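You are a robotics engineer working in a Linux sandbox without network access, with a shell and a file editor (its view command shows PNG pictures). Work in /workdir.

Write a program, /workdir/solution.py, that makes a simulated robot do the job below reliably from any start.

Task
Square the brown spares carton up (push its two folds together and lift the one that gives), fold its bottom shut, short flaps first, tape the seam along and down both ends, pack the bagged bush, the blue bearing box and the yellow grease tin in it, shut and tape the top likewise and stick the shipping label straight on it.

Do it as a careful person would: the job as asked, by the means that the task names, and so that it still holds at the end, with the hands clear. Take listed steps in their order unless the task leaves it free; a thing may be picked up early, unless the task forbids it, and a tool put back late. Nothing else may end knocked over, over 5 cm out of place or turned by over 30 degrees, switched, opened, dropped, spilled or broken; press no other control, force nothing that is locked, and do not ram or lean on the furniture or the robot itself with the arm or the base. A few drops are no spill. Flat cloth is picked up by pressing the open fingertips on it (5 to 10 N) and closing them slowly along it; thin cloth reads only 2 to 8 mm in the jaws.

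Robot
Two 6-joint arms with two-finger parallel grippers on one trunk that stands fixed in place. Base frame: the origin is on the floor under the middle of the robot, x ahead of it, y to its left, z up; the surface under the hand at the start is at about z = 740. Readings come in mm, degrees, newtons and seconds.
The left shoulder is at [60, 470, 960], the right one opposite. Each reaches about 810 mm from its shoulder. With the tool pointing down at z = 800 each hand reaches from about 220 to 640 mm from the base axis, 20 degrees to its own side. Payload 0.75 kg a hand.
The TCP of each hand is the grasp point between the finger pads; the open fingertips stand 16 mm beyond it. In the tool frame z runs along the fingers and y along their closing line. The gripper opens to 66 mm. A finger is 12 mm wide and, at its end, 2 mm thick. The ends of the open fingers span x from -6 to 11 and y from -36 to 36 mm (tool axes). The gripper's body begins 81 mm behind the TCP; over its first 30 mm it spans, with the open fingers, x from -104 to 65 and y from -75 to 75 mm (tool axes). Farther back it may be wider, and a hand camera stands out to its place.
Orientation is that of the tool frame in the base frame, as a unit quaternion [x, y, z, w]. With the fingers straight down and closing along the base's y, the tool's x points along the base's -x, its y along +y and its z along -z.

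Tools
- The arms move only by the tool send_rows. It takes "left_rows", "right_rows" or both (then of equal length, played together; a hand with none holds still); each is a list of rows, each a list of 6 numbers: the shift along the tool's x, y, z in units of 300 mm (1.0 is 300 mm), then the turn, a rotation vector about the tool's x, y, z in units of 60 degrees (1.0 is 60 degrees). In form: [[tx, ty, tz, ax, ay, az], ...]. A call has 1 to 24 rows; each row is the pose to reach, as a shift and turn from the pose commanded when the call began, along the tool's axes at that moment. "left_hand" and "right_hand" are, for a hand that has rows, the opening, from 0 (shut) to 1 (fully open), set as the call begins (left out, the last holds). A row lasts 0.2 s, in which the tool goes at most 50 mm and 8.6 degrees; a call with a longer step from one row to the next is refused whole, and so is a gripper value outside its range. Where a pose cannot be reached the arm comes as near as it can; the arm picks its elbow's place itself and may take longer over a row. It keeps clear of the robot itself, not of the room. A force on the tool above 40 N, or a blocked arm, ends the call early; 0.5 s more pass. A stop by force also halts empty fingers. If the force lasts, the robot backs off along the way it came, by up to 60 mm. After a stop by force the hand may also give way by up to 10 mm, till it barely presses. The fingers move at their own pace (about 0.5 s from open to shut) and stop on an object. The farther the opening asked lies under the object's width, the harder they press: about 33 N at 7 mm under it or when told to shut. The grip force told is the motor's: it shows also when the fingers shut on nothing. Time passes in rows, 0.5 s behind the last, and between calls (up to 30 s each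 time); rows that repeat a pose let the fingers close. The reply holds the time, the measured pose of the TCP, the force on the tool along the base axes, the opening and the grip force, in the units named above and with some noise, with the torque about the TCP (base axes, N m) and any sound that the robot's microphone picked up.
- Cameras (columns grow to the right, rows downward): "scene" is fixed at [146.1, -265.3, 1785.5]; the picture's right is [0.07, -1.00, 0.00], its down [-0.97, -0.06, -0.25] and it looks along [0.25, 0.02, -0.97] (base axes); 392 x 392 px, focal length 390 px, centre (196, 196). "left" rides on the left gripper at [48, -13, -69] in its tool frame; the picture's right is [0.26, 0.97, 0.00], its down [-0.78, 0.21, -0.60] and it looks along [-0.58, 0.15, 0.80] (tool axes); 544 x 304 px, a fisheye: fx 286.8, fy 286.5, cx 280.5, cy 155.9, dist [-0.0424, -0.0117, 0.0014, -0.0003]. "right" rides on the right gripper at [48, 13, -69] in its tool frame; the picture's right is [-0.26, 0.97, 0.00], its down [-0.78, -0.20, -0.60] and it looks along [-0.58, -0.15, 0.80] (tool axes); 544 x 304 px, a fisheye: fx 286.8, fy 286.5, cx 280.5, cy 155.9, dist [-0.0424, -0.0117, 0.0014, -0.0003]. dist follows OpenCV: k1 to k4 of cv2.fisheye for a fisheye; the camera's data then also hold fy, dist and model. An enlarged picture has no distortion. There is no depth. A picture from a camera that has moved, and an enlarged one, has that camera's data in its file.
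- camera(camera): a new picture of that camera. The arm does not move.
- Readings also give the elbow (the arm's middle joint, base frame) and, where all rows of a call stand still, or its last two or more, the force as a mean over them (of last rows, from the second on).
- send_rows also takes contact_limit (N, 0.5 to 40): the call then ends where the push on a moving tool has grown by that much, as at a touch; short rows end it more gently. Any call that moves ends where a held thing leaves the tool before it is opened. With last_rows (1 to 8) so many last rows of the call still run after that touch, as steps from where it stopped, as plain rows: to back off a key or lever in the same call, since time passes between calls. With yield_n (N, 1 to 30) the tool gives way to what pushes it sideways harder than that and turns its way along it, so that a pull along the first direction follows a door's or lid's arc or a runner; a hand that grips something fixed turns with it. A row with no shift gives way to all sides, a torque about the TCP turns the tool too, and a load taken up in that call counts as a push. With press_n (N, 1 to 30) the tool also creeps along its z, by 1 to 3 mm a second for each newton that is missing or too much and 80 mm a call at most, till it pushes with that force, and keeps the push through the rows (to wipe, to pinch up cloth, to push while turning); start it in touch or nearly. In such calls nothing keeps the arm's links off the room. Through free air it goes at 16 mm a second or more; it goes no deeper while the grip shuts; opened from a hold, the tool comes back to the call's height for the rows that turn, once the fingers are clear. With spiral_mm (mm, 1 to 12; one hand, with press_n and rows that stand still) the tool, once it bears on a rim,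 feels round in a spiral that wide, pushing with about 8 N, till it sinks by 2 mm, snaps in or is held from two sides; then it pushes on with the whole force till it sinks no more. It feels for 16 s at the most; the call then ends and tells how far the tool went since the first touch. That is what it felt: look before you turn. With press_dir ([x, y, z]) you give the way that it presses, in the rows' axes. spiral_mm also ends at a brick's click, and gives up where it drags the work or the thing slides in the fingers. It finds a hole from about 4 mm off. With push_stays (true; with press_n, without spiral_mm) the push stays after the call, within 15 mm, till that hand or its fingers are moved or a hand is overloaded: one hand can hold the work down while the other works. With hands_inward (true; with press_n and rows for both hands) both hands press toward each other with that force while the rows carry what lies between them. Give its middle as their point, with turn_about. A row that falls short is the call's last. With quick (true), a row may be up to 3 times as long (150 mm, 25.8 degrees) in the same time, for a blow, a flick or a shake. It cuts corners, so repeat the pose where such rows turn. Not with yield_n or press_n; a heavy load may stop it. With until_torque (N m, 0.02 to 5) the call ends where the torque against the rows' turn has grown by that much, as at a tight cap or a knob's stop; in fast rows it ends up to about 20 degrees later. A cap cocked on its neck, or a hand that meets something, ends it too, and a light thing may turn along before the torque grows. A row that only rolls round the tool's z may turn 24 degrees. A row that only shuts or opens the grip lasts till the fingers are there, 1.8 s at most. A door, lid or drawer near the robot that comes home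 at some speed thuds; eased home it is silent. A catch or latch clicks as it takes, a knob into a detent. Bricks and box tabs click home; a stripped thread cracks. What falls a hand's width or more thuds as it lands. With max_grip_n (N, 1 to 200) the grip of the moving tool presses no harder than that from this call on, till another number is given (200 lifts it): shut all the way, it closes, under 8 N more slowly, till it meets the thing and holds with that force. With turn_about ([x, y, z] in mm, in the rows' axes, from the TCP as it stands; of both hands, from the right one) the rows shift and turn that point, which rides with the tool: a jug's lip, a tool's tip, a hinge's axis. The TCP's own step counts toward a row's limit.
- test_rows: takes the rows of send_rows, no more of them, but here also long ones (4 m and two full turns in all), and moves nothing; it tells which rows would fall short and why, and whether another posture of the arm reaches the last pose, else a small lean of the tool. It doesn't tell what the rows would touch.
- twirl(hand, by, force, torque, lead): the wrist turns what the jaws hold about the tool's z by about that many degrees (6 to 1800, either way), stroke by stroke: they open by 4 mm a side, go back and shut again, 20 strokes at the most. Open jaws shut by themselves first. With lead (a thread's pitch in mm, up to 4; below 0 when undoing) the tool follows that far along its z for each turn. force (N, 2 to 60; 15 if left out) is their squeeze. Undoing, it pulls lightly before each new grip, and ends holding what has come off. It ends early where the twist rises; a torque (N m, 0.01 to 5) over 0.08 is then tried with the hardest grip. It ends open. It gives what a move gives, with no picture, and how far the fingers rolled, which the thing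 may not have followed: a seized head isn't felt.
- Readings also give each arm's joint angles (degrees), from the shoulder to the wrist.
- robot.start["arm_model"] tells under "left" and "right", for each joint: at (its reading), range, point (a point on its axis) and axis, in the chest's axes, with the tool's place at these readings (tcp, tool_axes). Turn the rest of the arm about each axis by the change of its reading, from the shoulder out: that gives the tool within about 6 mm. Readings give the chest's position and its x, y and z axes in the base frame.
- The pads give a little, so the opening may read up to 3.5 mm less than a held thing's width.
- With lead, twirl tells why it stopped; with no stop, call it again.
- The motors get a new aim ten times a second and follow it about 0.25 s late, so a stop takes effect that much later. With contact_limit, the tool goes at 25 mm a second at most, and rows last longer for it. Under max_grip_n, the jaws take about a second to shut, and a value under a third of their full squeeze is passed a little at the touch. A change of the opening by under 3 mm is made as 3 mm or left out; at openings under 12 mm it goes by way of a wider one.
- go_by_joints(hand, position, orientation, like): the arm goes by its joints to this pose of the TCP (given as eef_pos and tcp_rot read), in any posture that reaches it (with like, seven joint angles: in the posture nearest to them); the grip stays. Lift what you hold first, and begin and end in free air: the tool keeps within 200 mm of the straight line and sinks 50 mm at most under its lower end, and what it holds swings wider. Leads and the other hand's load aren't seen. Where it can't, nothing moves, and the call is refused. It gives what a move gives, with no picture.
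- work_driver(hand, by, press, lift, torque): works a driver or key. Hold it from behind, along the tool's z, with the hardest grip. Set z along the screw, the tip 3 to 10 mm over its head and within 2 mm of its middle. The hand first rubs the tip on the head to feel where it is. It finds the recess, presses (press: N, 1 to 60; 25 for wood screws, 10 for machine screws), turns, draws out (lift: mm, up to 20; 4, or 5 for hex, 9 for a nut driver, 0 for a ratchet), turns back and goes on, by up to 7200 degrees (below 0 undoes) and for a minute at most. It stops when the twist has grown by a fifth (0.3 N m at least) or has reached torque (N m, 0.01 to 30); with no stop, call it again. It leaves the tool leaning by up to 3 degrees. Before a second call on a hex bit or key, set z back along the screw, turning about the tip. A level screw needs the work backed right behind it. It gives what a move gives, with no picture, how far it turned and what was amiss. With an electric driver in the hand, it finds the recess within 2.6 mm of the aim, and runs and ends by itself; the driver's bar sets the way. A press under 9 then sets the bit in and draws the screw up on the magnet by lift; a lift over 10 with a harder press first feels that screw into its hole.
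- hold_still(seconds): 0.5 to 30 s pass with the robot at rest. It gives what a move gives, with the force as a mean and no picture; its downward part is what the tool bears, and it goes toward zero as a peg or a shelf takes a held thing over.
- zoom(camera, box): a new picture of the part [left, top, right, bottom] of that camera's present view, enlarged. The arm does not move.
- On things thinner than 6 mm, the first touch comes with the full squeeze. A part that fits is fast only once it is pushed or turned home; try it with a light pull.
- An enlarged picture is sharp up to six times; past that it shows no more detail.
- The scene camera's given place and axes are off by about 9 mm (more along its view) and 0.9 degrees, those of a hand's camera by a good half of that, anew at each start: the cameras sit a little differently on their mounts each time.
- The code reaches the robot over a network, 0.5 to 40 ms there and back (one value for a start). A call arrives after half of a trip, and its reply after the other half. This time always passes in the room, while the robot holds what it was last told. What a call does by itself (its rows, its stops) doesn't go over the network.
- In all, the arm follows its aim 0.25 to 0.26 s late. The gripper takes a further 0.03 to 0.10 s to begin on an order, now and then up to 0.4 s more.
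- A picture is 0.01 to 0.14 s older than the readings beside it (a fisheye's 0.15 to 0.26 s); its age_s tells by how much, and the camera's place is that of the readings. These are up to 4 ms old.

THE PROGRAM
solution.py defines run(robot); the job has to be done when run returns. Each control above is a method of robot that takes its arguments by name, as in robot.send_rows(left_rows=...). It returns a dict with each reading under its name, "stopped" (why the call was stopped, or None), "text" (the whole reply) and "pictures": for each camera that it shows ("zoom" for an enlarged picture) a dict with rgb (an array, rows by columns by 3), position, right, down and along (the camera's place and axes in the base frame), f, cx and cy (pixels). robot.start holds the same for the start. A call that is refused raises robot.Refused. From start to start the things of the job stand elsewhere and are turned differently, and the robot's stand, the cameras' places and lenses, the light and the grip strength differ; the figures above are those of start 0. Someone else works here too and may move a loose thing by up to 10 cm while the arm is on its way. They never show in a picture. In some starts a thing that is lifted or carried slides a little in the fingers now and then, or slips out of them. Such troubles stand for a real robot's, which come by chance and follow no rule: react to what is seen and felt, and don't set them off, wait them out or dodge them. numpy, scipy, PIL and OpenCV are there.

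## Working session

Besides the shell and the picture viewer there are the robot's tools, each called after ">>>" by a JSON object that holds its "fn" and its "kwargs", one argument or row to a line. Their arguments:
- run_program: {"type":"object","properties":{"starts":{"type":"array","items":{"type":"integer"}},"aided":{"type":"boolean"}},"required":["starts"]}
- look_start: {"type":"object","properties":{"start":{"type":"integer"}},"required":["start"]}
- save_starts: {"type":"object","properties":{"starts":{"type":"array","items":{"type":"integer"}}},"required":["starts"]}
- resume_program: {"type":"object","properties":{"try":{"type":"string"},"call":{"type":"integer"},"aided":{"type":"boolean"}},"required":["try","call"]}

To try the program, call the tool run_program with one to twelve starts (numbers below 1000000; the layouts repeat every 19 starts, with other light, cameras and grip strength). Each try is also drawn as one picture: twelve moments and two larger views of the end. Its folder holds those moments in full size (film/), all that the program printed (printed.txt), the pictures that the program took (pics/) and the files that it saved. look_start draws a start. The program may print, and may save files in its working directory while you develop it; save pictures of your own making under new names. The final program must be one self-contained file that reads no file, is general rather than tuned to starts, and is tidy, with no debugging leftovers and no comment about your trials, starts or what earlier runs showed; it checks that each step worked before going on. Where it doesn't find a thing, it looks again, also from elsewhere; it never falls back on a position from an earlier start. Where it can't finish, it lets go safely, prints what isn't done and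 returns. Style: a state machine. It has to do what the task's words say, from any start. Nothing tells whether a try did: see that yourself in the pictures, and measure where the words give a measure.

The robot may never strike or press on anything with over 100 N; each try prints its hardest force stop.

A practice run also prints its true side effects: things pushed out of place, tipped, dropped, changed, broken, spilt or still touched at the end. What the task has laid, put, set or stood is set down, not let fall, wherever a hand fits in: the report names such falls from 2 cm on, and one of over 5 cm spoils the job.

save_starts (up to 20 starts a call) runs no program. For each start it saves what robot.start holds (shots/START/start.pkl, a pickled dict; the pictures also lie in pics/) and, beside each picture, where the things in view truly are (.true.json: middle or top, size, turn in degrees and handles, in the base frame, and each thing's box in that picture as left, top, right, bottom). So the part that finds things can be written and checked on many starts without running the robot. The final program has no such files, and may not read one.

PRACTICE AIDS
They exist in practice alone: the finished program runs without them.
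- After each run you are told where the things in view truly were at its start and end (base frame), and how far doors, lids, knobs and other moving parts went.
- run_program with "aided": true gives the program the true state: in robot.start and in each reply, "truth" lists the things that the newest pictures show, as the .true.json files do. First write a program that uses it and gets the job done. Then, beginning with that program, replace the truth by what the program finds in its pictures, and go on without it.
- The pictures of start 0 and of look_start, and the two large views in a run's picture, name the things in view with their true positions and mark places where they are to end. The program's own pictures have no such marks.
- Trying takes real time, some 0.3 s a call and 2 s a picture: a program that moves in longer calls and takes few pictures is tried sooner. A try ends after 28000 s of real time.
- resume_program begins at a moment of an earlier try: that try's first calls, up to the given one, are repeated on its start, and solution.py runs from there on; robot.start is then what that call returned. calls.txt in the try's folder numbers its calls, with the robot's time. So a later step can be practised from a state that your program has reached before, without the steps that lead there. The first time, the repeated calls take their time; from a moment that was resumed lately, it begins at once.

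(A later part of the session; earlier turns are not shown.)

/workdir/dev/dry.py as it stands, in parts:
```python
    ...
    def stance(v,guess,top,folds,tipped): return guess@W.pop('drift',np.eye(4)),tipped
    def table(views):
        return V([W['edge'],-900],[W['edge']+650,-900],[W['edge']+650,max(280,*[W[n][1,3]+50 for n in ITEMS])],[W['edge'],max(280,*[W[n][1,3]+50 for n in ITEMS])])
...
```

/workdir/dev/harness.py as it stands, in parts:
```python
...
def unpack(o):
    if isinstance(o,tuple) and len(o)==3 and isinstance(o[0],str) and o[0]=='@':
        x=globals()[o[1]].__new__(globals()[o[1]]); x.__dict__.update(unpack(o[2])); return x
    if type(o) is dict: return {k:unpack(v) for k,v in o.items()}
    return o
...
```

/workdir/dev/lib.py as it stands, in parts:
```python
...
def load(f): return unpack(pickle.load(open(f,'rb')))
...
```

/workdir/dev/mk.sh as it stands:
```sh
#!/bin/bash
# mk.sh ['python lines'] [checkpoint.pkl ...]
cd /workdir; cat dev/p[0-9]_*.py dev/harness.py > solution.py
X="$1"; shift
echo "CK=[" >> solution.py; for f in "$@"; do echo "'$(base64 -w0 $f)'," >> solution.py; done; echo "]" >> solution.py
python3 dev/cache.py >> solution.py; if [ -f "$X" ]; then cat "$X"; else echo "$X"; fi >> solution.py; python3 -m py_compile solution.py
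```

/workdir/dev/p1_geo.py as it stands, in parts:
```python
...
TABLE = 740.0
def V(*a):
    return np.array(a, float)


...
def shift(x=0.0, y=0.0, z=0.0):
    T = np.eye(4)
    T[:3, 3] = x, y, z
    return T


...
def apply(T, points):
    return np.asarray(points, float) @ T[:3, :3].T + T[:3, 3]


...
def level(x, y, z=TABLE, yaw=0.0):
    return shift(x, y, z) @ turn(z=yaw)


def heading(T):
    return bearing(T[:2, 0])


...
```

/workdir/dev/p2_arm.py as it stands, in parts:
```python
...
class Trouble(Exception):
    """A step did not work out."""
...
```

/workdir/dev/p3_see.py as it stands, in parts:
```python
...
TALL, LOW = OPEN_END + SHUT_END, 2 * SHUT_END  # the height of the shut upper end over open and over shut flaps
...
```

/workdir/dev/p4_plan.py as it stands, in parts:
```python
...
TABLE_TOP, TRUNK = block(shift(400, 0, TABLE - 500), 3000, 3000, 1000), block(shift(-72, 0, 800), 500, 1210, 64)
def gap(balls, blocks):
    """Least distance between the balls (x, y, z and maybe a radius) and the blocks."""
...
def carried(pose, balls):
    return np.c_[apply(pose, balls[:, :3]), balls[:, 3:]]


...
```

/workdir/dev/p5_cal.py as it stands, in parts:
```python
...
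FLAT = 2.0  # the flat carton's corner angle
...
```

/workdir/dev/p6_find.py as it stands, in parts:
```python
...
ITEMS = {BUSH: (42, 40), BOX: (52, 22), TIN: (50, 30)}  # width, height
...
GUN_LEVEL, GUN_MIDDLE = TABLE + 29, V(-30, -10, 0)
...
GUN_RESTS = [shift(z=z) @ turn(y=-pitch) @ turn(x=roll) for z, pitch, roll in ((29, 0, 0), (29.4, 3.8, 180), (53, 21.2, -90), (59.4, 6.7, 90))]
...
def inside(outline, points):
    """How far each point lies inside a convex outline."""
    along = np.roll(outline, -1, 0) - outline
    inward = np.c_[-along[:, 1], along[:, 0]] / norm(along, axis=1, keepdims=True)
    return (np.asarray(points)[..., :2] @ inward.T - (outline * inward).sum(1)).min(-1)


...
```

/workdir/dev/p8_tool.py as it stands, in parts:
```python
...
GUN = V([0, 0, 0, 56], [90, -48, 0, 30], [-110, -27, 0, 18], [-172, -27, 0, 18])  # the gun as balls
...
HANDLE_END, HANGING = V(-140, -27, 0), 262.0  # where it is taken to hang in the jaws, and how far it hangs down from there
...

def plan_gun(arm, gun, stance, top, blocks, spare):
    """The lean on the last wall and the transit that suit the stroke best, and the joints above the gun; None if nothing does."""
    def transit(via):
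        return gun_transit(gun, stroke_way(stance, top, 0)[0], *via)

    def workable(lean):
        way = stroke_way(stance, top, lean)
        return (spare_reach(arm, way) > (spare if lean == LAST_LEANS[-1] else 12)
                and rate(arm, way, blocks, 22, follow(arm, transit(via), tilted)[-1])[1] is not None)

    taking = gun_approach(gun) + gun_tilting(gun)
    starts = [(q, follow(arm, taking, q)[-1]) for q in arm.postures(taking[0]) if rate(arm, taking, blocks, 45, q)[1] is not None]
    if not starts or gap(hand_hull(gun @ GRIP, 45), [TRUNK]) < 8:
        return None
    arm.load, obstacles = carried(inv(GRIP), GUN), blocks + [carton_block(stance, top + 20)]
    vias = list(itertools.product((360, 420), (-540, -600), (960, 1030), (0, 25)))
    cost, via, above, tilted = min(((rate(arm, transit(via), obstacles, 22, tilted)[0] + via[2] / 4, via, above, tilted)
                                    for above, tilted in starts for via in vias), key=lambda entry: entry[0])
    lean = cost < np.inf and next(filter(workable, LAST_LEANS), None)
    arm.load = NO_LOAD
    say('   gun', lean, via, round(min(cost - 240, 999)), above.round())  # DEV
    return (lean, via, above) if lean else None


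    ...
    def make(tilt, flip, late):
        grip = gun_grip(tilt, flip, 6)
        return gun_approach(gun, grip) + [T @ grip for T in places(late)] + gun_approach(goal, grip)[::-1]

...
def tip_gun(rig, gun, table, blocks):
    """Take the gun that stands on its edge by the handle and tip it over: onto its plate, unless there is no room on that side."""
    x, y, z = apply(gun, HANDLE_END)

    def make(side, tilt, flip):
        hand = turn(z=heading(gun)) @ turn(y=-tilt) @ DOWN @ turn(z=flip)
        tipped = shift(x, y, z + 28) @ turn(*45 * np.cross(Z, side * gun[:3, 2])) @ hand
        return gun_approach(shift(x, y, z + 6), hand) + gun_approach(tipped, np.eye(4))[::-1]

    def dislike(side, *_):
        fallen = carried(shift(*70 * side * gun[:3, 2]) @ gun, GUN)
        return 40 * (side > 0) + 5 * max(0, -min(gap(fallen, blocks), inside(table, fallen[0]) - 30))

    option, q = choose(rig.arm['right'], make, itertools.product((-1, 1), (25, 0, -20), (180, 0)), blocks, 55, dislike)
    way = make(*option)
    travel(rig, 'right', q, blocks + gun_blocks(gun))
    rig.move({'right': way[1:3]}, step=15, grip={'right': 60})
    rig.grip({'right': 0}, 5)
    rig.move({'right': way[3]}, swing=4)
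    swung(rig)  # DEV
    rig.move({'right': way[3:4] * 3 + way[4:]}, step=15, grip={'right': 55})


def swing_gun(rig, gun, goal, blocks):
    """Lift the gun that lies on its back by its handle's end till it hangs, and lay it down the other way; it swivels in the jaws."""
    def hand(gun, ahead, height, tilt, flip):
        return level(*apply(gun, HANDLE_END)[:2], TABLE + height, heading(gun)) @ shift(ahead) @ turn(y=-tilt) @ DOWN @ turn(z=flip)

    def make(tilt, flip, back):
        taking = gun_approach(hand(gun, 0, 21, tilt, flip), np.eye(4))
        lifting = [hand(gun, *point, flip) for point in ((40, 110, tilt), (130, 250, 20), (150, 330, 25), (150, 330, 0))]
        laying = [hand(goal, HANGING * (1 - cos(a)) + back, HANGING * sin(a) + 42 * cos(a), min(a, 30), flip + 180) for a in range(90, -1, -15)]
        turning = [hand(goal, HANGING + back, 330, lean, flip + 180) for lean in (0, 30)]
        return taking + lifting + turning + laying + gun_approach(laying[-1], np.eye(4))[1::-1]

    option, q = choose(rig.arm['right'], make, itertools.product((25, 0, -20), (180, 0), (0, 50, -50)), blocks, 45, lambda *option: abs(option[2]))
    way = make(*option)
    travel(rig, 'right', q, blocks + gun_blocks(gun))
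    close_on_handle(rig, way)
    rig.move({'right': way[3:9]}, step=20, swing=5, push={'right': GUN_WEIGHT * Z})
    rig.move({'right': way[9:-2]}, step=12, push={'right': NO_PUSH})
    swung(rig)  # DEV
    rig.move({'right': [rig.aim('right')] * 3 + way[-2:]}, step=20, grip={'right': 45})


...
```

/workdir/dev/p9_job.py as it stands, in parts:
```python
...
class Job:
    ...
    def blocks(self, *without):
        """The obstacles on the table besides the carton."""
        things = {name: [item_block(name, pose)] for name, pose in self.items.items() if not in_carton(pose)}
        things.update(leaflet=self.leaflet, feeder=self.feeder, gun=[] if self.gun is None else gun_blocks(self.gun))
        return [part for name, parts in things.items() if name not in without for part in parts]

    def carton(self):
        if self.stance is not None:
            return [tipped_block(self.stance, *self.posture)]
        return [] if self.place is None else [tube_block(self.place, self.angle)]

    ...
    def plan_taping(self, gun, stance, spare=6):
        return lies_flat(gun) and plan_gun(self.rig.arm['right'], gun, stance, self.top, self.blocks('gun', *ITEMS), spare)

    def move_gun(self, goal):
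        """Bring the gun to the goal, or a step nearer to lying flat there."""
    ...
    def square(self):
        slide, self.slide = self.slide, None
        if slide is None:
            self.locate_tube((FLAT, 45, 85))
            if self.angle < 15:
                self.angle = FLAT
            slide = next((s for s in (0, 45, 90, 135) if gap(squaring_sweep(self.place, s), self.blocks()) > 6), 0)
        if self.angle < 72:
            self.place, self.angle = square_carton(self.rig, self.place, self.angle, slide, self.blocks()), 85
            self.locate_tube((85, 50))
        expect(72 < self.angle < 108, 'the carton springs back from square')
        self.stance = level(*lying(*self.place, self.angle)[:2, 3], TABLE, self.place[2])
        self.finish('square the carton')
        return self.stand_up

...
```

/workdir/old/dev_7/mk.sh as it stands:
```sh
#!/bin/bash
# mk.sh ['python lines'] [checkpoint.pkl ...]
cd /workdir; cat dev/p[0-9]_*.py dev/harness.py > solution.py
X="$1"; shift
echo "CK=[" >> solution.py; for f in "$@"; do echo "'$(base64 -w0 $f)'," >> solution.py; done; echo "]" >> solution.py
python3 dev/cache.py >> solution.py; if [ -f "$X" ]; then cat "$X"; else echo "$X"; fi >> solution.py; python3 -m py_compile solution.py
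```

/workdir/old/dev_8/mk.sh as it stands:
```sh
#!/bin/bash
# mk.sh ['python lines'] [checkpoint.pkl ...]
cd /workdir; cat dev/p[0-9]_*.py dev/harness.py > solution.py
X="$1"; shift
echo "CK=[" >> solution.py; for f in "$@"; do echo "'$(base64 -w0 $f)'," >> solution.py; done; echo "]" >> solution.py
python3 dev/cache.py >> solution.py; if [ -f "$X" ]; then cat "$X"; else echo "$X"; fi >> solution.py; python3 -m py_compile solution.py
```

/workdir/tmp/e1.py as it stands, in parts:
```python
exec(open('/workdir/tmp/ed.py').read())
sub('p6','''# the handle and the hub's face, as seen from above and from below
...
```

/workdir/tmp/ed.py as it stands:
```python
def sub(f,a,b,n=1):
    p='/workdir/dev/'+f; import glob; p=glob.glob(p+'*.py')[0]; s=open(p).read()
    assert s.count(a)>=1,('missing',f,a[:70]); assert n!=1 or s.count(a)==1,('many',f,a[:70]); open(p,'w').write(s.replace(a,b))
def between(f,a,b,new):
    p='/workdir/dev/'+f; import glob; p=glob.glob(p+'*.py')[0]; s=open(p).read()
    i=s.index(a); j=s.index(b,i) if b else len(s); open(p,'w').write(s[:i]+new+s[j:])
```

View /workdir/tmp/a.png

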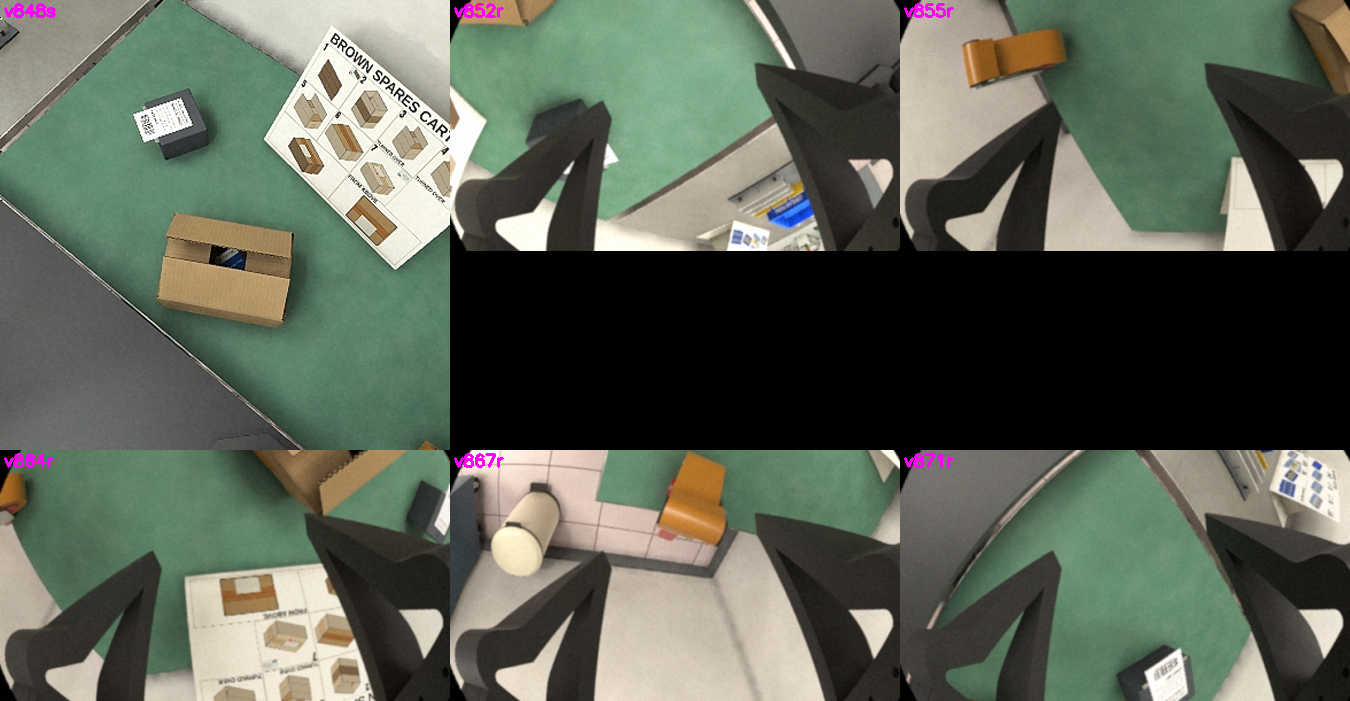

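```bash
cd /workdir && cat > tmp/t1.py <<'E'
exec(open('/workdir/dev/lib.py').read())
say=lambda *a:None
seen={}
for f in sorted(glob.glob('runs/*/ck_*_ready_gun.pkl'),reverse=True):
    s=int(f.split('start')[1].split('/')[0])%19
    if s in seen: continue
    try: job=unpack(pickle.load(open(f,'rb'))[1])
    except Exception as e: continue
    seen[s]=job
for s in sorted(seen):
    j=seen[s]; t=j.table
    g=j.gun
    print(s,'tab x',t[:,0].min().round(),t[:,0].max().round(),'y',t[:,1].min().round(),'edge@(400)',[int(y) for y in range(-500,-1000,-10) if inside(t,V(400,y))<0][:1],'gun',None if g is None else (g[:2,3].round(),round(heading(g))),'leaf',[ (inv(b[0])[:2,3].round()) for b in j.leaflet],'st',j.stance[:2,3].round())
E
python3 tmp/t1.py; grep -h "   gun " tmp/dry*/log.txt | grep -v "in hand" | awk '{print $2,$3,$4,$5,$6}' | sort | uniq -c
```

```text
0 tab x 182.0 830.0 y -870.0 edge@(400) [-880] gun None leaf [array([ 730., -383.])] st [ 355. -185.]
1 tab x 198.0 830.0 y -870.0 edge@(400) [-880] gun (array([ 470., -628.]), 7) leaf [array([ 718., -204.])] st [ 354. -209.]
2 tab x 142.0 830.0 y -886.0 edge@(400) [-880] gun (array([ 432., -614.]), 6) leaf [array([ 635., -331.])] st [ 338. -195.]
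3 tab x 238.0 830.0 y -766.0 edge@(400) [-770] gun (array([ 490., -496.]), 8) leaf [array([ 801., -196.])] st [ 385. -189.]
4 tab x 230.0 830.0 y -782.0 edge@(400) [-780] gun (array([ 482., -508.]), 20) leaf [array([ 775., -255.])] st [ 385. -185.]
5 tab x 238.0 830.0 y -870.0 edge@(400) [-880] gun (array([ 490., -601.]), 9) leaf [array([ 803., -317.])] st [ 385. -185.]
6 tab x 182.0 830.0 y -870.0 edge@(400) [-880] gun (array([ 441., -600.]), 10) leaf [array([ 752., -287.])] st [ 357. -189.]
7 tab x 238.0 830.0 y -822.0 edge@(400) [-830] gun (array([ 488., -557.]), 10) leaf [array([ 800., -258.])] st [ 391. -188.]
8 tab x 190.0 830.0 y -918.0 edge@(400) [-920] gun (array([ 477., -651.]), 24) leaf [array([ 704., -315.])] st [ 354. -180.]
9 tab x 150.0 830.0 y -870.0 edge@(400) [-870] gun (array([ 397., -574.]), 13) leaf [array([ 684., -326.])] st [ 355. -185.]
10 tab x 286.0 830.0 y -926.0 edge@(400) [-930] gun (array([ 559., -355.]), -133) leaf [array([ 845., -317.])] st [ 399. -172.]
11 tab x 230.0 830.0 y -870.0 edge@(400) [-880] gun (array([ 523., -568.]), -6) leaf [array([ 784., -342.])] st [ 378. -192.]
12 tab x 126.0 822.0 y -878.0 edge@(400) [-880] gun (array([ 420., -680.]), 10) leaf [array([ 610., -390.])] st [ 327. -211.]
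13 tab x 182.0 830.0 y -822.0 edge@(400) [-830] gun (array([ 435., -546.]), 10) leaf [array([ 740., -257.])] st [ 359. -185.]
14 tab x 238.0 830.0 y -870.0 edge@(400) [-880] gun (array([ 493., -608.]), 19) leaf [array([ 779., -285.])] st [ 382. -190.]
15 tab x 174.0 830.0 y -726.0 edge@(400) [-730] gun (array([ 448., -559.]), 9) leaf [array([ 699., -171.])] st [ 358. -185.]
16 tab x 238.0 830.0 y -926.0 edge@(400) [-930] gun (array([ 484., -594.]), 30) leaf [array([ 758., -324.])] st [ 378. -186.]
17 tab x 190.0 830.0 y -870.0 edge@(400) [-880] gun None leaf [array([ 763., -287.])] st [ 355. -169.]
18 tab x 190.0 830.0 y -774.0 edge@(400) [-780] gun None leaf [array([ 700., -373.])] st [ 355. -188.]
      3 59 (360, -600, 1030, 0)
      4 63 (360, -600, 960, 0)
      2 67 (360, -600, 1030, 0)
      4 67 (360, -600, 960, 0)
     63 67 (420, -600, 960, 0)
      2 71 (360, -600, 1030, 0)
      7 71 (360, -600, 960, 0)
     38 71 (420, -600, 960, 0)
```

```bash
cd /workdir && grep -n -E "STOP|TROUBLE|SLID|TRUTH" runs/091_start37/log.txt | grep -B1 -A2 -E "STOP|SLID" | cut -c1-170 | head -40; echo; grep -n -E "STOP|TROUBLE|SLID|TRUTH" runs/092_start1/log.txt | grep -A2 -E "STOP|SLID" | cut -c1-170 | head -50
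```

```text
139:   TRUTH  carton@[ 278 -229  876] y-57.0 t90 pe gun@[ 386 -601  769] y9.0 t0
142:  STOP #176 stopped in row 2 (right hand): the held thing left the tool; the commanded pose is now the measured one
146:   TRUTH  carton@[ 283 -225  876] y-55.0 t90 pe gun@[ 386 -601  769] y9.0 t0
149:  STOP #185 stopped in row 2 (right hand): the held thing left the tool; the commanded pose is now the measured one
154:   TRUTH  carton@[ 285 -228  876] y-54.0 t90 pe gun@[ 386 -601  769] y9.0 t0
165:   TRUTH  carton@[ 285 -228  876] y-54.0 t90 pe gun@[ 386 -601  769] y9.0 t0
181:   TRUTH  carton@[ 288 -227  876] y-53.0 t90 bbf=90 bw=92 fbf=90 lbf=90 lw=88 rbf=90 rw=88
190:  STOP #224 stopped in row 6 (right hand): the held thing left the tool; the commanded pose is now the measured one
191:TROUBLE take_gun stopped in row 6 (right hand): the held thing left the tool; the commanded pose is now the measured one | order:254 < play:308 < move:283 < take_gun:
195:   TRUTH  carton@[ 288 -227  876] y-53.0 t90 pe gun@[ 346 -624  769] y86.0 t0
--
331:   TRUTH  carton@[ 428 -149  792] y-63.0 t90 pe gun@[ 396 -604  769] y8.0 t0
386:  STOP #416 stopped in row 5 (left hand): the held thing left the tool; the commanded pose is now the measured one
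387:TROUBLE pack stopped in row 5 (left hand): the held thing left the tool; the commanded pose is now the measured one | order:254 < play:308 < move:283 < grasp_item:191
394:   TRUTH  carton@[ 428 -149  792] y-63.0 t90 pe gun@[ 396 -604  769] y8.0 t0
--
552:   TRUTH  carton@[ 428 -149  792] y-63.0 t90 pe gun@[ 396 -604  769] y8.0 t0
555:  STOP #526 stopped in row 2 (right hand): the held thing left the tool; the commanded pose is now the measured one
559:   TRUTH  carton@[ 430 -152  792] y-64.0 t90 pe gun@[ 396 -604  769] y8.0 t0
562:  STOP #535 stopped in row 2 (right hand): the held thing left the tool; the commanded pose is now the measured one
567:   TRUTH  carton@[ 432 -150  792] y-65.0 t90 pe gun@[ 396 -604  769] y8.0 t0
578:   TRUTH  carton@[ 432 -150  792] y-65.0 t90 pe gun@[ 396 -604  769] y8.0 t0
595:   TRUTH  carton@[ 434 -147  792] y-64.0 t90 bbf=90 btf=90 bw=92 fbf=90 ftf=88 lbf=90 ltf=90 lw=88 rbf=90 rtf=91 rw=88
604:  STOP #575 stopped in row 8 (right hand): the held thing left the tool; the commanded pose is now the measured one
605:TROUBLE take_gun stopped in row 8 (right hand): the held thing left the tool; the commanded pose is now the measured one | order:254 < play:308 < move:283 < take_gun:
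609:   TRUTH  carton@[ 434 -147  792] y-64.0 t90 pe gun@[ 305 -748  776] y107.0 t106

25:  STOP #29 stopped in row 1 (right hand): the held thing left the tool; the commanded pose is now the measured one
26:TROUBLE trial stopped in row 1 (right hand): the held thing left the tool; the commanded pose is now the measured one | order:254 < play:308 < move:283 < trial:2741
37:  STOP #45 stopped in row 8 (right hand): the held thing left the tool; the commanded pose is now the measured one
38:TROUBLE trial stopped in row 8 (right hand): the held thing left the tool; the commanded pose is now the measured one | order:254 < play:308 < move:283 < trial:2741
54:  STOP #62 stopped in row 5 (right hand): the held thing left the tool; the commanded pose is now the measured one
55:TROUBLE trial stopped in row 5 (right hand): the held thing left the tool; the commanded pose is now the measured one | order:254 < play:308 < move:283 < trial:2741
67:  STOP #90 stopped in row 8 (right hand): the held thing left the tool; the commanded pose is now the measured one
68:TROUBLE trial stopped in row 8 (right hand): the held thing left the tool; the commanded pose is now the measured one | order:254 < play:308 < move:283 < trial:2743
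```

```bash
cd /workdir && ls runs/091_start29 | grep ck_ | grep -E "gun" | tr '\n' ' '; grep -n -E "STOP|TROUBLE|SLID|NUDGE|gun err" runs/091_start29/log.txt | cut -c1-170 | head -20; cat dev/p2_arm.py | sed -n 1,270p
```

```text
ck_236_ready_gun.pkl ck_258_take_gun.pkl ck_314_return_gun.pkl ck_571_ready_gun.pkl ck_588_ready_gun.pkl ck_612_take_gun.pkl ck_629_place_gun.pkl ck_640_place_gun.pkl ck_648_place_gun.pkl ck_656_place_gun.pkl ck_664_place_gun.pkl ck_672_ready_gun.pkl ck_680_place_gun.pkl ck_687_ready_gun.pkl ck_695_place_gun.pkl ck_702_ready_gun.pkl ck_710_place_gun.pkl ck_717_ready_gun.pkl ck_725_place_gun.pkl ck_732_ready_gun.pkl 322:  STOP #412 stopped in row 5 (left hand): the held thing left the tool; the commanded pose is now the measured one
323:TROUBLE pack stopped in row 5 (left hand): the held thing left the tool; the commanded pose is now the measured one | order:254 < play:308 < move:283 < grasp_item:191
507:  STOP #560 stopped in row 2 (right hand): the held thing left the tool; the commanded pose is now the measured one
574:  STOP #625 stopped in row 15 (right hand): the held thing left the tool; the commanded pose is now the measured one
575:TROUBLE take_gun stopped in row 15 (right hand): the held thing left the tool; the commanded pose is now the measured one | order:254 < play:308 < move:283 < take_gun
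591:NUDGE [ 558.5 -354.9] -133 [ 0.4 -0.9  0. ] -> [ 532.7 -649.7] 9
592:TROUBLE place_gun the right arm finds no clear way to do it | expect:117 < choose:679 < tip_gun:1740 < move_gun:2211 < place_gun:2380
608:NUDGE [ 558.  -354.8] -133 [ 0.4 -0.9  0. ] -> [ 532.7 -649.7] 9
609:TROUBLE place_gun the right arm finds no clear way to do it | expect:117 < choose:679 < tip_gun:1740 < move_gun:2211 < place_gun:2380
625:NUDGE [ 558.4 -354.8] -133 [ 0.4 -0.9  0. ] -> [ 532.7 -649.7] 9
626:TROUBLE place_gun the right arm finds no clear way to do it | expect:117 < choose:679 < tip_gun:1740 < move_gun:2211 < place_gun:2380
642:NUDGE [ 558.4 -354.6] -133 [ 0.4 -0.9  0. ] -> [ 532.7 -649.7] 9
643:TROUBLE place_gun the right arm finds no clear way to do it | expect:117 < choose:679 < tip_gun:1740 < move_gun:2211 < place_gun:2380
659:NUDGE [ 558.3 -354.3] -133 [ 0.4 -0.9  0. ] -> [ 532.7 -649.7] 9
660:TROUBLE place_gun the right arm finds no clear way to do it | expect:117 < choose:679 < tip_gun:1740 < move_gun:2211 < place_gun:2380
680:NUDGE [ 558.4 -354.4] -133 [ 0.4 -0.9  0. ] -> [ 540. -560.] 10
681:TROUBLE ready_gun the right arm finds no clear way to do it | expect:117 < choose:679 < tip_gun:1740 < move_gun:2211 < set_gun_handy:2227 < ready_gun:2326
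697:NUDGE [ 557.8 -354.4] -133 [ 0.4 -0.9  0. ] -> [ 540. -560.] 10
698:TROUBLE place_gun the right arm finds no clear way to do it | expect:117 < choose:679 < tip_gun:1740 < move_gun:2211 < place_gun:2380
718:NUDGE [ 558.4 -354.4] -133 [ 0.4 -0.9  0. ] -> [ 540. -560.] 10

# ---------------------------------------------------------------- arms

SHOULDER = {'left': V(60, 470, 960), 'right': V(60, -470, 960)}
SIGN = {'left': -1, 'right': 1}
UPPER, ELBOW_OFFSET, FORE, WRIST = 305.9, 11.23, 300.0, 199.7
LIMITS = V([-175, 175], [-104, 70], [2, 178], [-175, 175], [-105, 126], [-175, 175])
FRICTION = V(0.08, 0.74, 0.42, 0.16, 0.2, 0.16)  # degrees by which a joint trails its command
STIFFNESS = V(84, 280, 230, 60, 96, 12)  # N m per radian
NO_PUSH, NO_LOAD = np.zeros(3), np.zeros((0, 4))


class Trouble(Exception):
    """A step did not work out."""


class Refusal(Trouble):
    """The robot would not make a move."""


def expect(condition, trouble):
    if not condition:
        raise Trouble(trouble)


def links(hand, q):
    """Poses of the shoulder, the elbow, the forearm's end, the wrist and the TCP."""
    s = SIGN[hand]
    shoulder = shift(*SHOULDER[hand]) @ turn(z=s * q[0])
    elbow = shoulder @ turn(y=q[1] + ELBOW_OFFSET) @ shift(z=UPPER) @ turn(y=q[2] - ELBOW_OFFSET)
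    fore = elbow @ shift(z=FORE) @ turn(z=s * q[3])
    wrist = fore @ turn(y=q[4])
    return shoulder, elbow, fore, wrist, wrist @ turn(z=s * q[5]) @ shift(z=WRIST)


def forward(hand, q):
    return links(hand, q)[-1]


def inverse(hand, T):
    """Both elbow-up joint solutions for a TCP pose; none where it is out of reach."""
    s = SIGN[hand]
    w = T[:3, 3] - T[:3, 2] * WRIST - SHOULDER[hand]
    d = norm(w)
    if not 30 < d < UPPER + FORE - 0.5:
        return []
    azimuth, polar = bearing(w), bearing([w[2], norm(w[:2])])
    q2 = polar - np.degrees(np.arccos((UPPER ** 2 + d * d - FORE ** 2) / (2 * UPPER * d))) - ELBOW_OFFSET
    pitch = polar + np.degrees(np.arccos((FORE ** 2 + d * d - UPPER ** 2) / (2 * FORE * d)))
    M = (turn(z=azimuth) @ turn(y=pitch)).T @ T
    q4, q5, q6 = bearing(M[:2, 2]), np.degrees(np.arccos(np.clip(M[2, 2], -1, 1))), bearing([-M[2, 0], M[2, 1]])
    q = V(s * azimuth, q2, pitch - q2, s * q4, q5, s * q6)
    return [q, twin(q)]


def twin(q):
    """The other posture of the wrist that gives the same pose."""
    return V(*q[:3], wrap(q[3] + 180), -q[4], wrap(q[5] + 180))


def margin(q):
    return np.minimum(q - LIMITS[:, 0], LIMITS[:, 1] - q).min()


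def jacobian(hand, q):
    """TCP motion (m, rad; base axes) for each joint's motion (rad)."""
    shoulder, elbow, fore, wrist, tool = links(hand, q)
    s = SIGN[hand]
    axes = np.array([s * Z, shoulder[:3, 1], elbow[:3, 1], s * fore[:3, 2], fore[:3, 1], s * tool[:3, 2]])
    pivots = np.array([T[:3, 3] for T in (shoulder, shoulder, elbow, fore, fore, fore)])
    return np.hstack([np.cross(axes, tool[:3, 3] - pivots) / 1000, axes]).T


def sag(q):
    """Degrees by which the joints sink under the arm's own weight."""
    upper, fore, tool = sin(q[1] + ELBOW_OFFSET), sin(q[1] + q[2]), forward('right', np.r_[0, q[1:]])[0, 2]
    return V(0, 1.1 * upper + 0.42 * fore + 0.4 * tool, 0.38 * fore + 0.35 * tool, 0, 0, 0)


class Arm:
    """One arm: its calibration, where it is, where it should be and what it was told."""

    def __init__(self, hand):
        self.hand = hand
        self.offset = np.zeros(6)  # true minus read joint angles
        self.base = np.zeros(3)  # true minus given place of the shoulder
        self.mount = np.zeros(6)  # true against given place of the camera
        self.read = self.goal = self.sent = None
        self.way = np.zeros(6)  # side of the friction on which each joint lies
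        self.trim = np.zeros(6)
        self.push = np.zeros(6)  # force and torque that the tool should exert
        self.load = NO_LOAD  # balls that fill what the hand carries, in the tool's frame

    @property
    def pose(self):
        return shift(*self.base) @ forward(self.hand, self.read + self.offset)

    @property
    def aim(self):
        return shift(*self.base) @ forward(self.hand, self.goal + self.offset)

    def postures(self, T):
        return [q - self.offset for q in inverse(self.hand, shift(*-self.base) @ T)]

    def solve(self, T, near=None, room=1.5):
        found = sorted(self.postures(T), key=lambda q: 0 if near is None else np.abs(q - near).sum())
        return found[0] if found and margin(found[0]) > room else None

    def command(self, q, push):
        """The joint command that brings the soft arm to q while it exerts this push."""
        self.way = np.clip(self.way + 2 * (q - self.goal), -1, 1)
        self.goal, self.push = q, push
        bend = np.degrees(jacobian(self.hand, q).T @ push / STIFFNESS)
        sent = q - sag(q) + self.way * FRICTION + self.trim + bend
        return np.clip(sent, LIMITS[:, 0] + 0.3, LIMITS[:, 1] - 0.3)

    def rest(self):
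        """After a stop the robot takes the measured pose as its command."""
        self.goal, self.sent = self.read.copy(), self.read.copy()
        self.way, self.trim, self.push = np.zeros((3, 6))


class Rig:
    """The robot, moved and read in calibrated poses."""

    def __init__(self, robot):
        self.robot = robot
        self.reading = {}
        self.arm = {hand: Arm(hand) for hand in HANDS}
        self.scene_mount = np.zeros(6)
        self.scene_given = robot.start['pictures']['scene']
        self.balance = {camera: tint(data['rgb']) for camera, data in robot.start['pictures'].items()}
        self.note(robot.start)
        self.rest()

    def rest(self):
        for arm in self.arm.values():
            arm.rest()

    def note(self, reply):
        self.reading.update({k: v for k, v in reply.items() if k.startswith(HANDS)})
        for hand, arm in self.arm.items():
            arm.read = np.delete(V(*self.reading[hand + '_joint angles']), 2)
            if arm.sent is not None and abs(wrap(arm.read[3] - arm.sent[3])) > 90:
                arm.goal, arm.sent = twin(arm.goal), twin(arm.sent)
        return reply

    def order(self, control, commands, **arguments):
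        """Call a control that brings the arms to these joint commands."""
        try:
            reply = getattr(self.robot, control)(**arguments)
        except self.robot.Refused as refusal:
            for hand in commands:
                self.arm[hand].goal = self.arm[hand].read
            raise Refusal(f'the robot refused a move: {refusal}')
        for hand, q in commands.items():
            self.arm[hand].sent = q
        if self.note(reply)['stopped']:
            self.rest()
            raise Trouble(reply['stopped'])

    def pose(self, hand):
        return self.arm[hand].pose

    def aim(self, hand):
        return self.arm[hand].aim

    def force(self, hand):
        return V(*self.reading[hand + '_force'])

    def width(self, hand):
        return self.reading[hand + '_grip_width']

    def move(self, ways, step=40, swing=7, **options):
        """Go straight through each hand's poses."""
        ways = {hand: list(np.reshape(way, (-1, 4, 4))) for hand, way in ways.items()}
        count = max(map(len, ways.values()))
        ways = {hand: [self.aim(hand)] + way + way[-1:] * (count - len(way)) for hand, way in ways.items()}
        paths = {hand: [self.arm[hand].goal] for hand in ways}
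        for i in range(count):
            legs = {hand: local(way[i], way[i + 1]) for hand, way in ways.items()}
            rows = int(max(max(norm(leg[:3]) / step, norm(leg[3:]) / swing) for leg in legs.values())) + 1
            for hand, leg in legs.items():
                for j in range(1, rows + 1):
                    T = ways[hand][i] @ small(leg * j / rows)
                    q = self.arm[hand].solve(T, paths[hand][-1])
                    expect(q is not None, f'the {hand} hand cannot reach {T[:3, 3].round()}')
                    paths[hand].append(q)
        self.play({hand: path[1:] for hand, path in paths.items()}, **options)

    def play(self, paths, push=None, grip=None, **options):
        """Play joint paths; the pushes change evenly on the way, the grips at its start."""
        count = len(next(iter(paths.values())))
        joints = {}
        for hand, path in paths.items():
            arm = self.arm[hand]
            end = np.r_[push[hand], 0, 0, 0][:6] if hand in (push or {}) else arm.push
            pushes = np.linspace(arm.push, end, count + 1)[1:]
            joints[hand] = [arm.sent] + [arm.command(q, w) for q, w in zip(path, pushes)]
        rows = []
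        for i in range(count):
            legs = [local(forward(hand, q[i]), forward(hand, q[i + 1])) for hand, q in joints.items()]
            jolt = max(np.abs(q[i + 1] - q[i]).max() for q in joints.values())
            parts = int(max(jolt / 13, *(max(norm(leg[:3]) / 47, norm(leg[3:]) / 8.2) for leg in legs))) + 1
            rows += [{hand: q[i] + (q[i + 1] - q[i]) * (j + 1) / parts for hand, q in joints.items()}
                     for j in range(parts)]
        options.update({hand + '_hand': float(np.clip(mm / 66, 0, 1)) for hand, mm in (grip or {}).items()})
        for first in range(0, len(rows), 24):
            part = rows[first:first + 24]
            for hand in paths:
                start = forward(hand, self.arm[hand].sent)
                options[hand + '_rows'] = [(local(start, forward(hand, row[hand])) / np.repeat([300, 60], 3)).tolist()
                                           for row in part]
            self.order('send_rows', part[-1], **options)

    def stay(self, hands, rows=3, **options):
        self.play({hand: [self.arm[hand].goal] * rows for hand in hands}, **options)

    def settle(self, hands, within=1.5, tries=2):
        """Take up what the soft joints still lack."""
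        for _ in range(tries):
            late = [hand for hand in hands if norm(local(self.pose(hand), self.aim(hand))[:3]) > within]
            if not late:
                break
            for arm in (self.arm[hand] for hand in late):
                lack = arm.goal - arm.read
                arm.way = np.where(np.abs(lack) > 0.15, np.sign(lack), arm.way)
                arm.trim = np.clip(arm.trim + 0.8 * lack, -3, 3)
            self.stay(late, 2)

    def grip(self, openings, rows=4, **options):
        self.stay(openings, rows, grip=openings, **options)

    def jump(self, hand, q):
        """Go to these joint readings through free air; gently, by rows, if the elbow is stretched, where haste reads as a blow."""
        arm = self.arm[hand]
        arm.trim = np.zeros(6)
        if min(q[2], arm.goal[2]) > 60 or (V(q[4], arm.goal[4]) * np.sign(q[4])).min() < 15:
            sent = arm.command(q, np.zeros(6))
            told = forward(hand, sent)
            with suppress(Refusal):
                return self.order('go_by_joints', {hand: sent}, hand=hand, position=told[:3, 3].tolist(), like=np.insert(sent, 2, 0).tolist(),
                                  orientation=Rotation.from_matrix(told[:3, :3]).as_quat().tolist())
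            say('REFUSED', hand, arm.goal.round(), q.round())  # DEV
        shares = (1 - cos(np.linspace(0, 180, int(np.abs(q - arm.goal).max() / 7) + 5)[1:])) / 2
        self.play({hand: arm.goal + np.outer(shares, q - arm.goal)}, push={hand: NO_PUSH})

    def picture(self, camera, data):
        view = View(data, self.balance[camera])
        if camera == 'scene':
            seat = View(self.scene_given).pose
            view.pose = seat @ small(self.scene_mount) @ inv(seat) @ view.pose
        else:
            arm = self.arm[camera]
            view.on_tool = inv(forward(camera, arm.read)) @ view.pose
            view.joints = arm.read
            view.pose = arm.pose @ remount(view.on_tool, arm.mount)
        return view

    def see(self, camera):
        return self.picture(camera, self.note(self.robot.camera(camera=camera))['pictures'][camera])

    def look(self, point, size):
        """An enlarged scene picture of about this many mm round a point."""
        whole = self.picture('scene', self.scene_given)
        half = min(size / 2 * whole.f[0] / norm(point - whole.pose[:3, 3]), whole.centre.min() - 1)
        u = np.clip(whole.project(point), half, 2 * whole.centre - half)
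        reply = self.robot.zoom(camera='scene', box=np.r_[u - half, u + half].tolist())
        return self.picture('scene', reply['pictures']['zoom'])
```

```bash
cd /workdir && cat > tmp/cov.py <<'E'
# coverage of the gun's recovery planner
import os; os.environ['OMP_NUM_THREADS']='1'
exec(open('/workdir/dev/lib.py').read())
say=lambda *a:None
jobs={}
for s,f in ((10,'runs/091_start29/ck_571_ready_gun.pkl'),(18,sorted(glob.glob('runs/091_start37/ck_*_ready_gun.pkl'))[0]),(16,sorted(glob.glob('runs/091_start130/ck_*_ready_gun.pkl'))[0]),(2,sorted(glob.glob('runs/091_start135/ck_*_ready_gun.pkl'))[0])):
    jobs[s]=unpack(pickle.load(open(f,'rb'))[1])
class Planned(Exception): pass
def travel(*a): raise Planned()
def one(i):
    rng=np.random.default_rng(i); s=list(jobs)[i%4]; j=jobs[s]; home=j.gun_home
    j.items={}; j.top=LOW; j.folds=V(90,0,90,0) if i%8<4 else V(90,90,90,90)
    for _ in range(200):
        k=rng.integers(4); c=V(430,-540)+rng.normal(size=2)*V(75,90)
        g=level(*c,TABLE,rng.uniform(0,360))@GUN_RESTS[k]@shift(*-GUN_MIDDLE*V(1,1,0)*0)
        g=shift(*(c-apply(g,GUN_MIDDLE)[:2]),0)@g
        b=carried(g,GUN)
        if gap(b,[TRUNK]+j.blocks('gun')+j.carton())>-3 and inside(j.table,b[:2]).min()>10: break
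    j.gun=g; goal=level(*j.gun_goal[:2,3],GUN_LEVEL,heading(j.gun_goal)) if j.gun_goal is not None else (home if s!=2 else level(432,-614,GUN_LEVEL,8))
    t=time.time()
    try: j.move_gun(goal); r='?'
    except Planned: r='ok'
    except Trouble as e: r='NO'
    h=apply(g,HANDLE_END)
    return i,s,k,r,g[:2,3].round(),round(heading(g)),h[:2].round(),round(time.time()-t,1)
if __name__=='__main__':
    from multiprocessing import Pool
    N=eval(sys.argv[1])
    with Pool(2) as p: R=p.map(one,N,4)
    for k in range(4):
        r=[x for x in R if x[2]==k]; print('rest',k,sum(x[3]=='ok' for x in r),'/',len(r),'t max',max([x[-1] for x in r] or [0]))
    for x in R:
        if x[3]!='ok' and len(sys.argv)>2: print(*x)
E
time python3 tmp/cov.py "range(240)" v
```

```text
rest 0 42 / 42 t max 0.3
rest 1 39 / 51 t max 0.5
rest 2 79 / 82 t max 0.2
rest 3 64 / 65 t max 0.2
6 16 1 NO [ 549. -742.] 135 [ 629. -860.] 0.0
24 10 1 NO [ 425. -636.] -178 [ 566. -657.] 0.1
63 2 1 NO [ 574. -680.] -178 [ 714. -703.] 0.0
68 10 1 NO [ 467. -490.] -135 [ 584. -410.] 0.2
75 2 2 NO [ 447. -532.] -114 [ 503. -404.] 0.1
109 18 2 NO [ 498. -512.] 119 [ 567. -635.] 0.0
120 10 1 NO [ 474. -556.] -125 [ 576. -456.] 0.2
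125 18 1 NO [ 248. -535.] 65 [ 164. -650.] 0.3
144 10 1 NO [ 414. -552.] 33 [ 282. -605.] 0.2
168 10 1 NO [ 474. -603.] -70 [ 451. -462.] 0.2
172 10 1 NO [ 374. -411.] 110 [ 397. -552.] 0.2
174 16 1 NO [ 462. -587.] 148 [ 566. -683.] 0.1
184 10 1 NO [ 495. -561.] -102 [ 549. -429.] 0.2
196 10 1 NO [ 498. -440.] -27 [ 385. -354.] 0.2
205 18 2 NO [ 464. -424.] -37 [ 351. -340.] 0.2
216 10 3 NO [ 559. -444.] -146 [ 671. -367.] 0.0
real	0m17.765s
user	0m33.782s
sys	0m0.184s
```

```bash
cd /workdir && cat > tmp/cov2.py <<'E'
exec(open('/workdir/tmp/cov.py').read().split("if __name__")[0])
def choose(arm,make,options,blocks,opening=66,*a):
    out=[(o,why(arm,make(*o),blocks,opening)) for o in options]
    for o,w in out[:: max(1,len(out)//6)]: print('    ',o,w[:110])
    raise Trouble()
for i in eval(sys.argv[1]): print(one(i))
E
python3 tmp/cov2.py "[24,68,144,174,75,109,205,216]"
```

```text
     (25, 180, 0) reach@0
     (25, 0, 0) reach@0
     (0, 180, 0) reach@23/49 | reach@23/49
     (0, 0, 0) reach@23/49 | reach@23/49
     (-20, 180, 0) reach@23/49 | reach@23/49
     (-20, 0, 0) reach@23/49 | reach@23/49
(24, 10, np.int64(1), 'NO', array([ 425., -636.]), -178, array([ 566., -657.]), 0.2)
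     (25, 180, 0) reach@0
     (25, 0, 0) reach@0
     (0, 180, 0) reach@23/49 | reach@23/49
     (0, 0, 0) reach@23/49 | reach@23/49
     (-20, 180, 0) reach@23/49 | reach@23/49
     (-20, 0, 0) reach@23/49 | reach@23/49
(68, 10, np.int64(1), 'NO', array([ 467., -490.]), -135, array([ 584., -410.]), 0.2)
     (25, 180, 0) reach@29/58 | reach@29/58
     (25, 0, 0) reach@29/58 | reach@29/58
     (0, 180, 0) reach@29/58 | reach@29/58
     (0, 0, 0) reach@29/58 | reach@29/58
     (-20, 180, 0) reach@29/58 | reach@29/58
     (-20, 0, 0) reach@29/58 | reach@29/58
(144, 10, np.int64(1), 'NO', array([ 414., -552.]), 33, array([ 282., -605.]), 0.3)
     (25, 180, 0) reach@0
     (25, 0, 0) reach@0
     (0, 180, 0) reach@25/49 | reach@25/49
     (0, 0, 0) reach@25/49 | reach@25/49
     (-20, 180, 0) reach@25/49 | reach@25/49
     (-20, 0, 0) reach@25/49 | reach@25/49
(174, 16, np.int64(1), 'NO', array([ 462., -587.]), 148, array([ 566., -683.]), 0.9)
     (-1, 25, 180) room -41(b5@10/16) jolt 14@8 marg 25(q2@5) q5 55 q3 75 | room -41(b5@10/16) jolt 346@8 marg -2(q6@15) q5 56 q3
     (-1, 0, 180) room -19(b5@11/16) jolt 32@8 marg 35(q2@5) q5 23 q3 89 | room -19(b5@11/16) jolt 352@5 marg -5(q4@0) q5 25 q3 
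     (-1, -20, 180) room 8(b2@5/16) jolt 90@8 marg 10(q6@15) q5 4 q3 99 | room 8(b2@5/16) jolt 91@8 marg 10(q6@15) q5 5 q3 99
     (1, 25, 180) reach@11/16 | reach@11/16
     (1, 0, 180) room -61(b2@11/16) jolt 12@9 marg 2(q5@15) q5 49 q3 35 | room -61(b2@11/16) jolt 12@9 marg -21(q5@15) q5 50 q3
     (1, -20, 180) room -47(b2@10/16) jolt 12@5 marg 14(q2@10) q5 38 q3 58 | room -47(b2@10/16) jolt 12@5 marg -5(q5@15) q5 39 q3
(75, 2, np.int64(2), 'NO', array([ 447., -532.]), -114, array([ 503., -404.]), 0.6)
     (-1, 25, 180) reach@0
     (-1, 0, 180) reach@9/16 | reach@9/16
     (-1, -20, 180) room -59(b2@11/16) jolt 13@9 marg -1(q2@12) q5 43 q3 24 | room -59(b2@11/16) jolt 13@9 marg -6(q5@15) q5 41 q3
     (1, 25, 180) reach@0
     (1, 0, 180) room -24(b2@5/16) jolt 17@8 marg 21(q2@5) q5 41 q3 60 | room -24(b2@5/16) jolt 343@8 marg -4(q4@0) q5 39 q3 60
     (1, -20, 180) room -16(b2@5/16) jolt 55@8 marg 28(q2@5) q5 13 q3 79 | room -16(b2@5/16) jolt 149@7 marg -3(q4@7) q5 13 q3 79
(109, 18, np.int64(2), 'NO', array([ 498., -512.]), 119, array([ 567., -635.]), 0.5)
     (-1, 25, 180) room -36(b5@5/16) jolt 37@7 marg 4(q4@10) q5 8 q3 129 | room -36(b5@5/16) jolt 323@7 marg -0(q6@7) q5 6 q3 129
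     (-1, 0, 180) room -23(b5@5/16) jolt 137@7 marg 11(q6@7) q5 16 q3 121 | room -23(b5@5/16) jolt 46@7 marg -4(q4@0) q5 16 q3 1
     (-1, -20, 180) room -11(b5@7/16) jolt 342@7 marg -0(q6@7) q5 42 q3 114 | room -11(b5@7/16) jolt 18@7 marg 12(q4@0) q5 40 q3 1
     (1, 25, 180) room -55(b5@10/16) jolt 13@5 marg 29(q5@15) q5 32 q3 101 | room -55(b5@10/16) jolt 13@5 marg 10(q5@15) q5 30 q
     (1, 0, 180) room -44(b5@10/16) jolt 12@5 marg 20(q5@15) q5 34 q3 90 | room -44(b5@10/16) jolt 354@5 marg -4(q4@0) q5 32 q3
     (1, -20, 180) room -17(b5@10/16) jolt 11@5 marg 13(q5@15) q5 51 q3 83 | room -17(b5@10/16) jolt 358@9 marg -6(q5@15) q5 49 q
(205, 18, np.int64(2), 'NO', array([ 464., -424.]), -37, array([ 351., -340.]), 0.8)
     (-1, 25, 180) reach@0
     (-1, 0, 180) reach@0
     (-1, -20, 180) reach@9/16 | reach@9/16
     (1, 25, 180) reach@0
     (1, 0, 180) reach@0
     (1, -20, 180) room -9(b5@11/16) jolt 19@8 marg 13(q2@5) q5 31 q3 51 | room -9(b5@11/16) jolt 345@6 marg -9(q6@8) q5 34 q3 51
(216, 10, np.int64(3), 'NO', array([ 559., -444.]), -146, array([ 671., -367.]), 0.2)
```

```bash
cd /workdir && cat > tmp/e2.py <<'E'
exec(open('/workdir/tmp/ed.py').read())
sub('p8',"itertools.product((-1, 1), (25, 0, -20), (180, 0)), blocks, 55, dislike)","itertools.product((-1, 1), range(-45, 46, 15), (180, 0)), blocks, 55, dislike)")
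sub('p8',"""    def dislike(side, *_):
        fallen = carried(shift(*70 * side * gun[:3, 2]) @ gun, GUN)
        return 40 * (side > 0) + 5""","""    def dislike(side, tilt, _):
        fallen = carried(shift(*70 * side * gun[:3, 2]) @ gun, GUN)
        return 40 * (side > 0) + 3 * max(0, abs(tilt - 5) - 25) + 5""")
sub('p8',"""    option, q = choose(rig.arm['right'], make, itertools.product((25, 0, -20), (180, 0), (0, 50, -50)), blocks, 45, lambda *option: abs(option[2]))
""","""    options = itertools.product((25, 0, -20, -35), (180, 0), (0, 50, -50, -100))
    option, q = choose(rig.arm['right'], make, options, blocks, 45, lambda tilt, _, back: abs(back) + 40 * (tilt < -20))
""")
sub('p8',"""def plan_gun(arm, gun, stance, top, blocks, spare):
    \"\"\"The lean on the last wall and the transit that suit the stroke best, and the joints above the gun; None if nothing does.\"\"\"
""","""def plan_gun(arm, gun, stance, top, table, blocks, spare):
    \"\"\"The lean on the last wall and the transit that suit the stroke best, and the joints above the gun; None if nothing does.\"\"\"
    def daring(x, y, z, _):
        \"\"\"The gun is best carried low, and well within the table's right edge.\"\"\"
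        return z / 4 + max(0, table[:, 1].min() + 240 - y) / 2

""")
sub('p8',"itertools.product((360, 420), (-540, -600), (960, 1030), (0, 25))","itertools.product((360, 420), (-500, -550, -600), (960, 1030), (0, 25))")
sub('p8',"22, tilted)[0] + via[2] / 4, via","22, tilted)[0] + daring(*via), via")
sub('p9',"gun, stance, self.top, self.blocks('gun', *ITEMS), spare)","gun, stance, self.top, self.table, self.blocks('gun', *ITEMS), spare)")
sub('p9',"""            if self.angle < 15:
                self.angle = FLAT
            slide""","""            if self.angle < 15:
                self.angle = FLAT
                return self.make_room
            slide""")
E
python3 tmp/e2.py; time python3 tmp/cov.py "range(240)" v; dev/mk.sh 'CACHE=False'; timeout 400 python3 dev/dry.py 3,4,15,18,10,12 | grep -E "END|TROUBLE|BIG|NUDGE"; for s in 3 4 15 18 10 12; do grep -h "   gun " tmp/dry$s/log.txt | grep -v "in hand" | tail -2| cut -c1-70; done
```

```text
rest 0 42 / 42 t max 0.3
rest 1 39 / 51 t max 0.9
rest 2 80 / 82 t max 0.4
rest 3 65 / 65 t max 0.4
6 16 1 NO [ 549. -742.] 135 [ 629. -860.] 0.2
24 10 1 NO [ 425. -636.] -178 [ 566. -657.] 0.4
63 2 1 NO [ 574. -680.] -178 [ 714. -703.] 0.1
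68 10 1 NO [ 467. -490.] -135 [ 584. -410.] 0.3
109 18 2 NO [ 498. -512.] 119 [ 567. -635.] 0.2
120 10 1 NO [ 474. -556.] -125 [ 576. -456.] 0.3
125 18 1 NO [ 248. -535.] 65 [ 164. -650.] 0.8
144 10 1 NO [ 414. -552.] 33 [ 282. -605.] 0.4
168 10 1 NO [ 474. -603.] -70 [ 451. -462.] 0.4
172 10 1 NO [ 374. -411.] 110 [ 397. -552.] 0.4
174 16 1 NO [ 462. -587.] 148 [ 566. -683.] 0.2
184 10 1 NO [ 495. -561.] -102 [ 549. -429.] 0.3
196 10 1 NO [ 498. -440.] -27 [ 385. -354.] 0.5
205 18 2 NO [ 464. -424.] -37 [ 351. -340.] 0.2
NUDGE [ 484.7 -499.6] 10 [0. 0. 1.] -> [ 480. -560.] 10
NUDGE [ 480. -560.] 10 [0. 0. 1.] -> [ 484.7 -499.6] 10
END t 883 calls 568 [] {}
END t 842 calls 537 [] {}
NUDGE [ 384.7 -449.6] 10 [0. 0. 1.] -> [ 440. -560.] 10
NUDGE [ 440. -560.] 10 [0. 0. 1.] -> [ 384.7 -449.6] 10
END t 909 calls 589 [] {}
NUDGE [ 444.7 -515.6] 10 [0. 0. 1.] -> [ 420. -600.] 10
NUDGE [ 420. -600.] 10 [0. 0. 1.] -> [ 444.7 -515.6] 10
END t 880 calls 566 [] {}
END t 866 calls 538 [] {}
NUDGE [ 368.4 -603.9] 31 [0. 0. 1.] -> [ 420. -680.] 10
NUDGE [ 420. -680.] 10 [0. 0. 1.] -> [ 368.4 -603.9] 31
END t 880 calls 568 [] {}
   gun 67 (420, -600, 960, 0) 34 [-32.   1. 132.  52.  29.  96.]
   gun 67 (420, -600, 960, 0) 34 [-32.   1. 132.  52.  29.  96.]
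   gun 67 (420, -600, 960, 0) 93 [-24.   1. 132.  52.  30.  93.]
   gun 67 (420, -600, 960, 0) 93 [-24.   1. 132.  52.  30.  93.]
   gun 67 (420, -600, 960, 0) 33 [-37.  -4. 139.  54.  31.  89.]
   gun 67 (420, -600, 960, 0) 33 [-37.  -4. 139.  54.  31.  89.]
   gun 67 (420, -600, 960, 0) 89 [-46.  -2. 137.  53.  37.  82.]
   gun 67 (420, -600, 960, 0) 89 [-46.  -2. 137.  53.  37.  82.]
   gun 67 (420, -600, 960, 0) 47 [-39.  16. 111.  45.  37.  98.]
   gun 67 (420, -600, 960, 0) 47 [-39.  16. 111.  45.  37.  98.]
   gun 67 (360, -600, 1030, 0) 121 [-56.   8. 124.  49.  44.  79.]
   gun 67 (360, -600, 1030, 0) 121 [-56.   8. 124.  49.  44.  79.]
real	0m35.015s
user	1m7.601s
sys	0m0.141s
```

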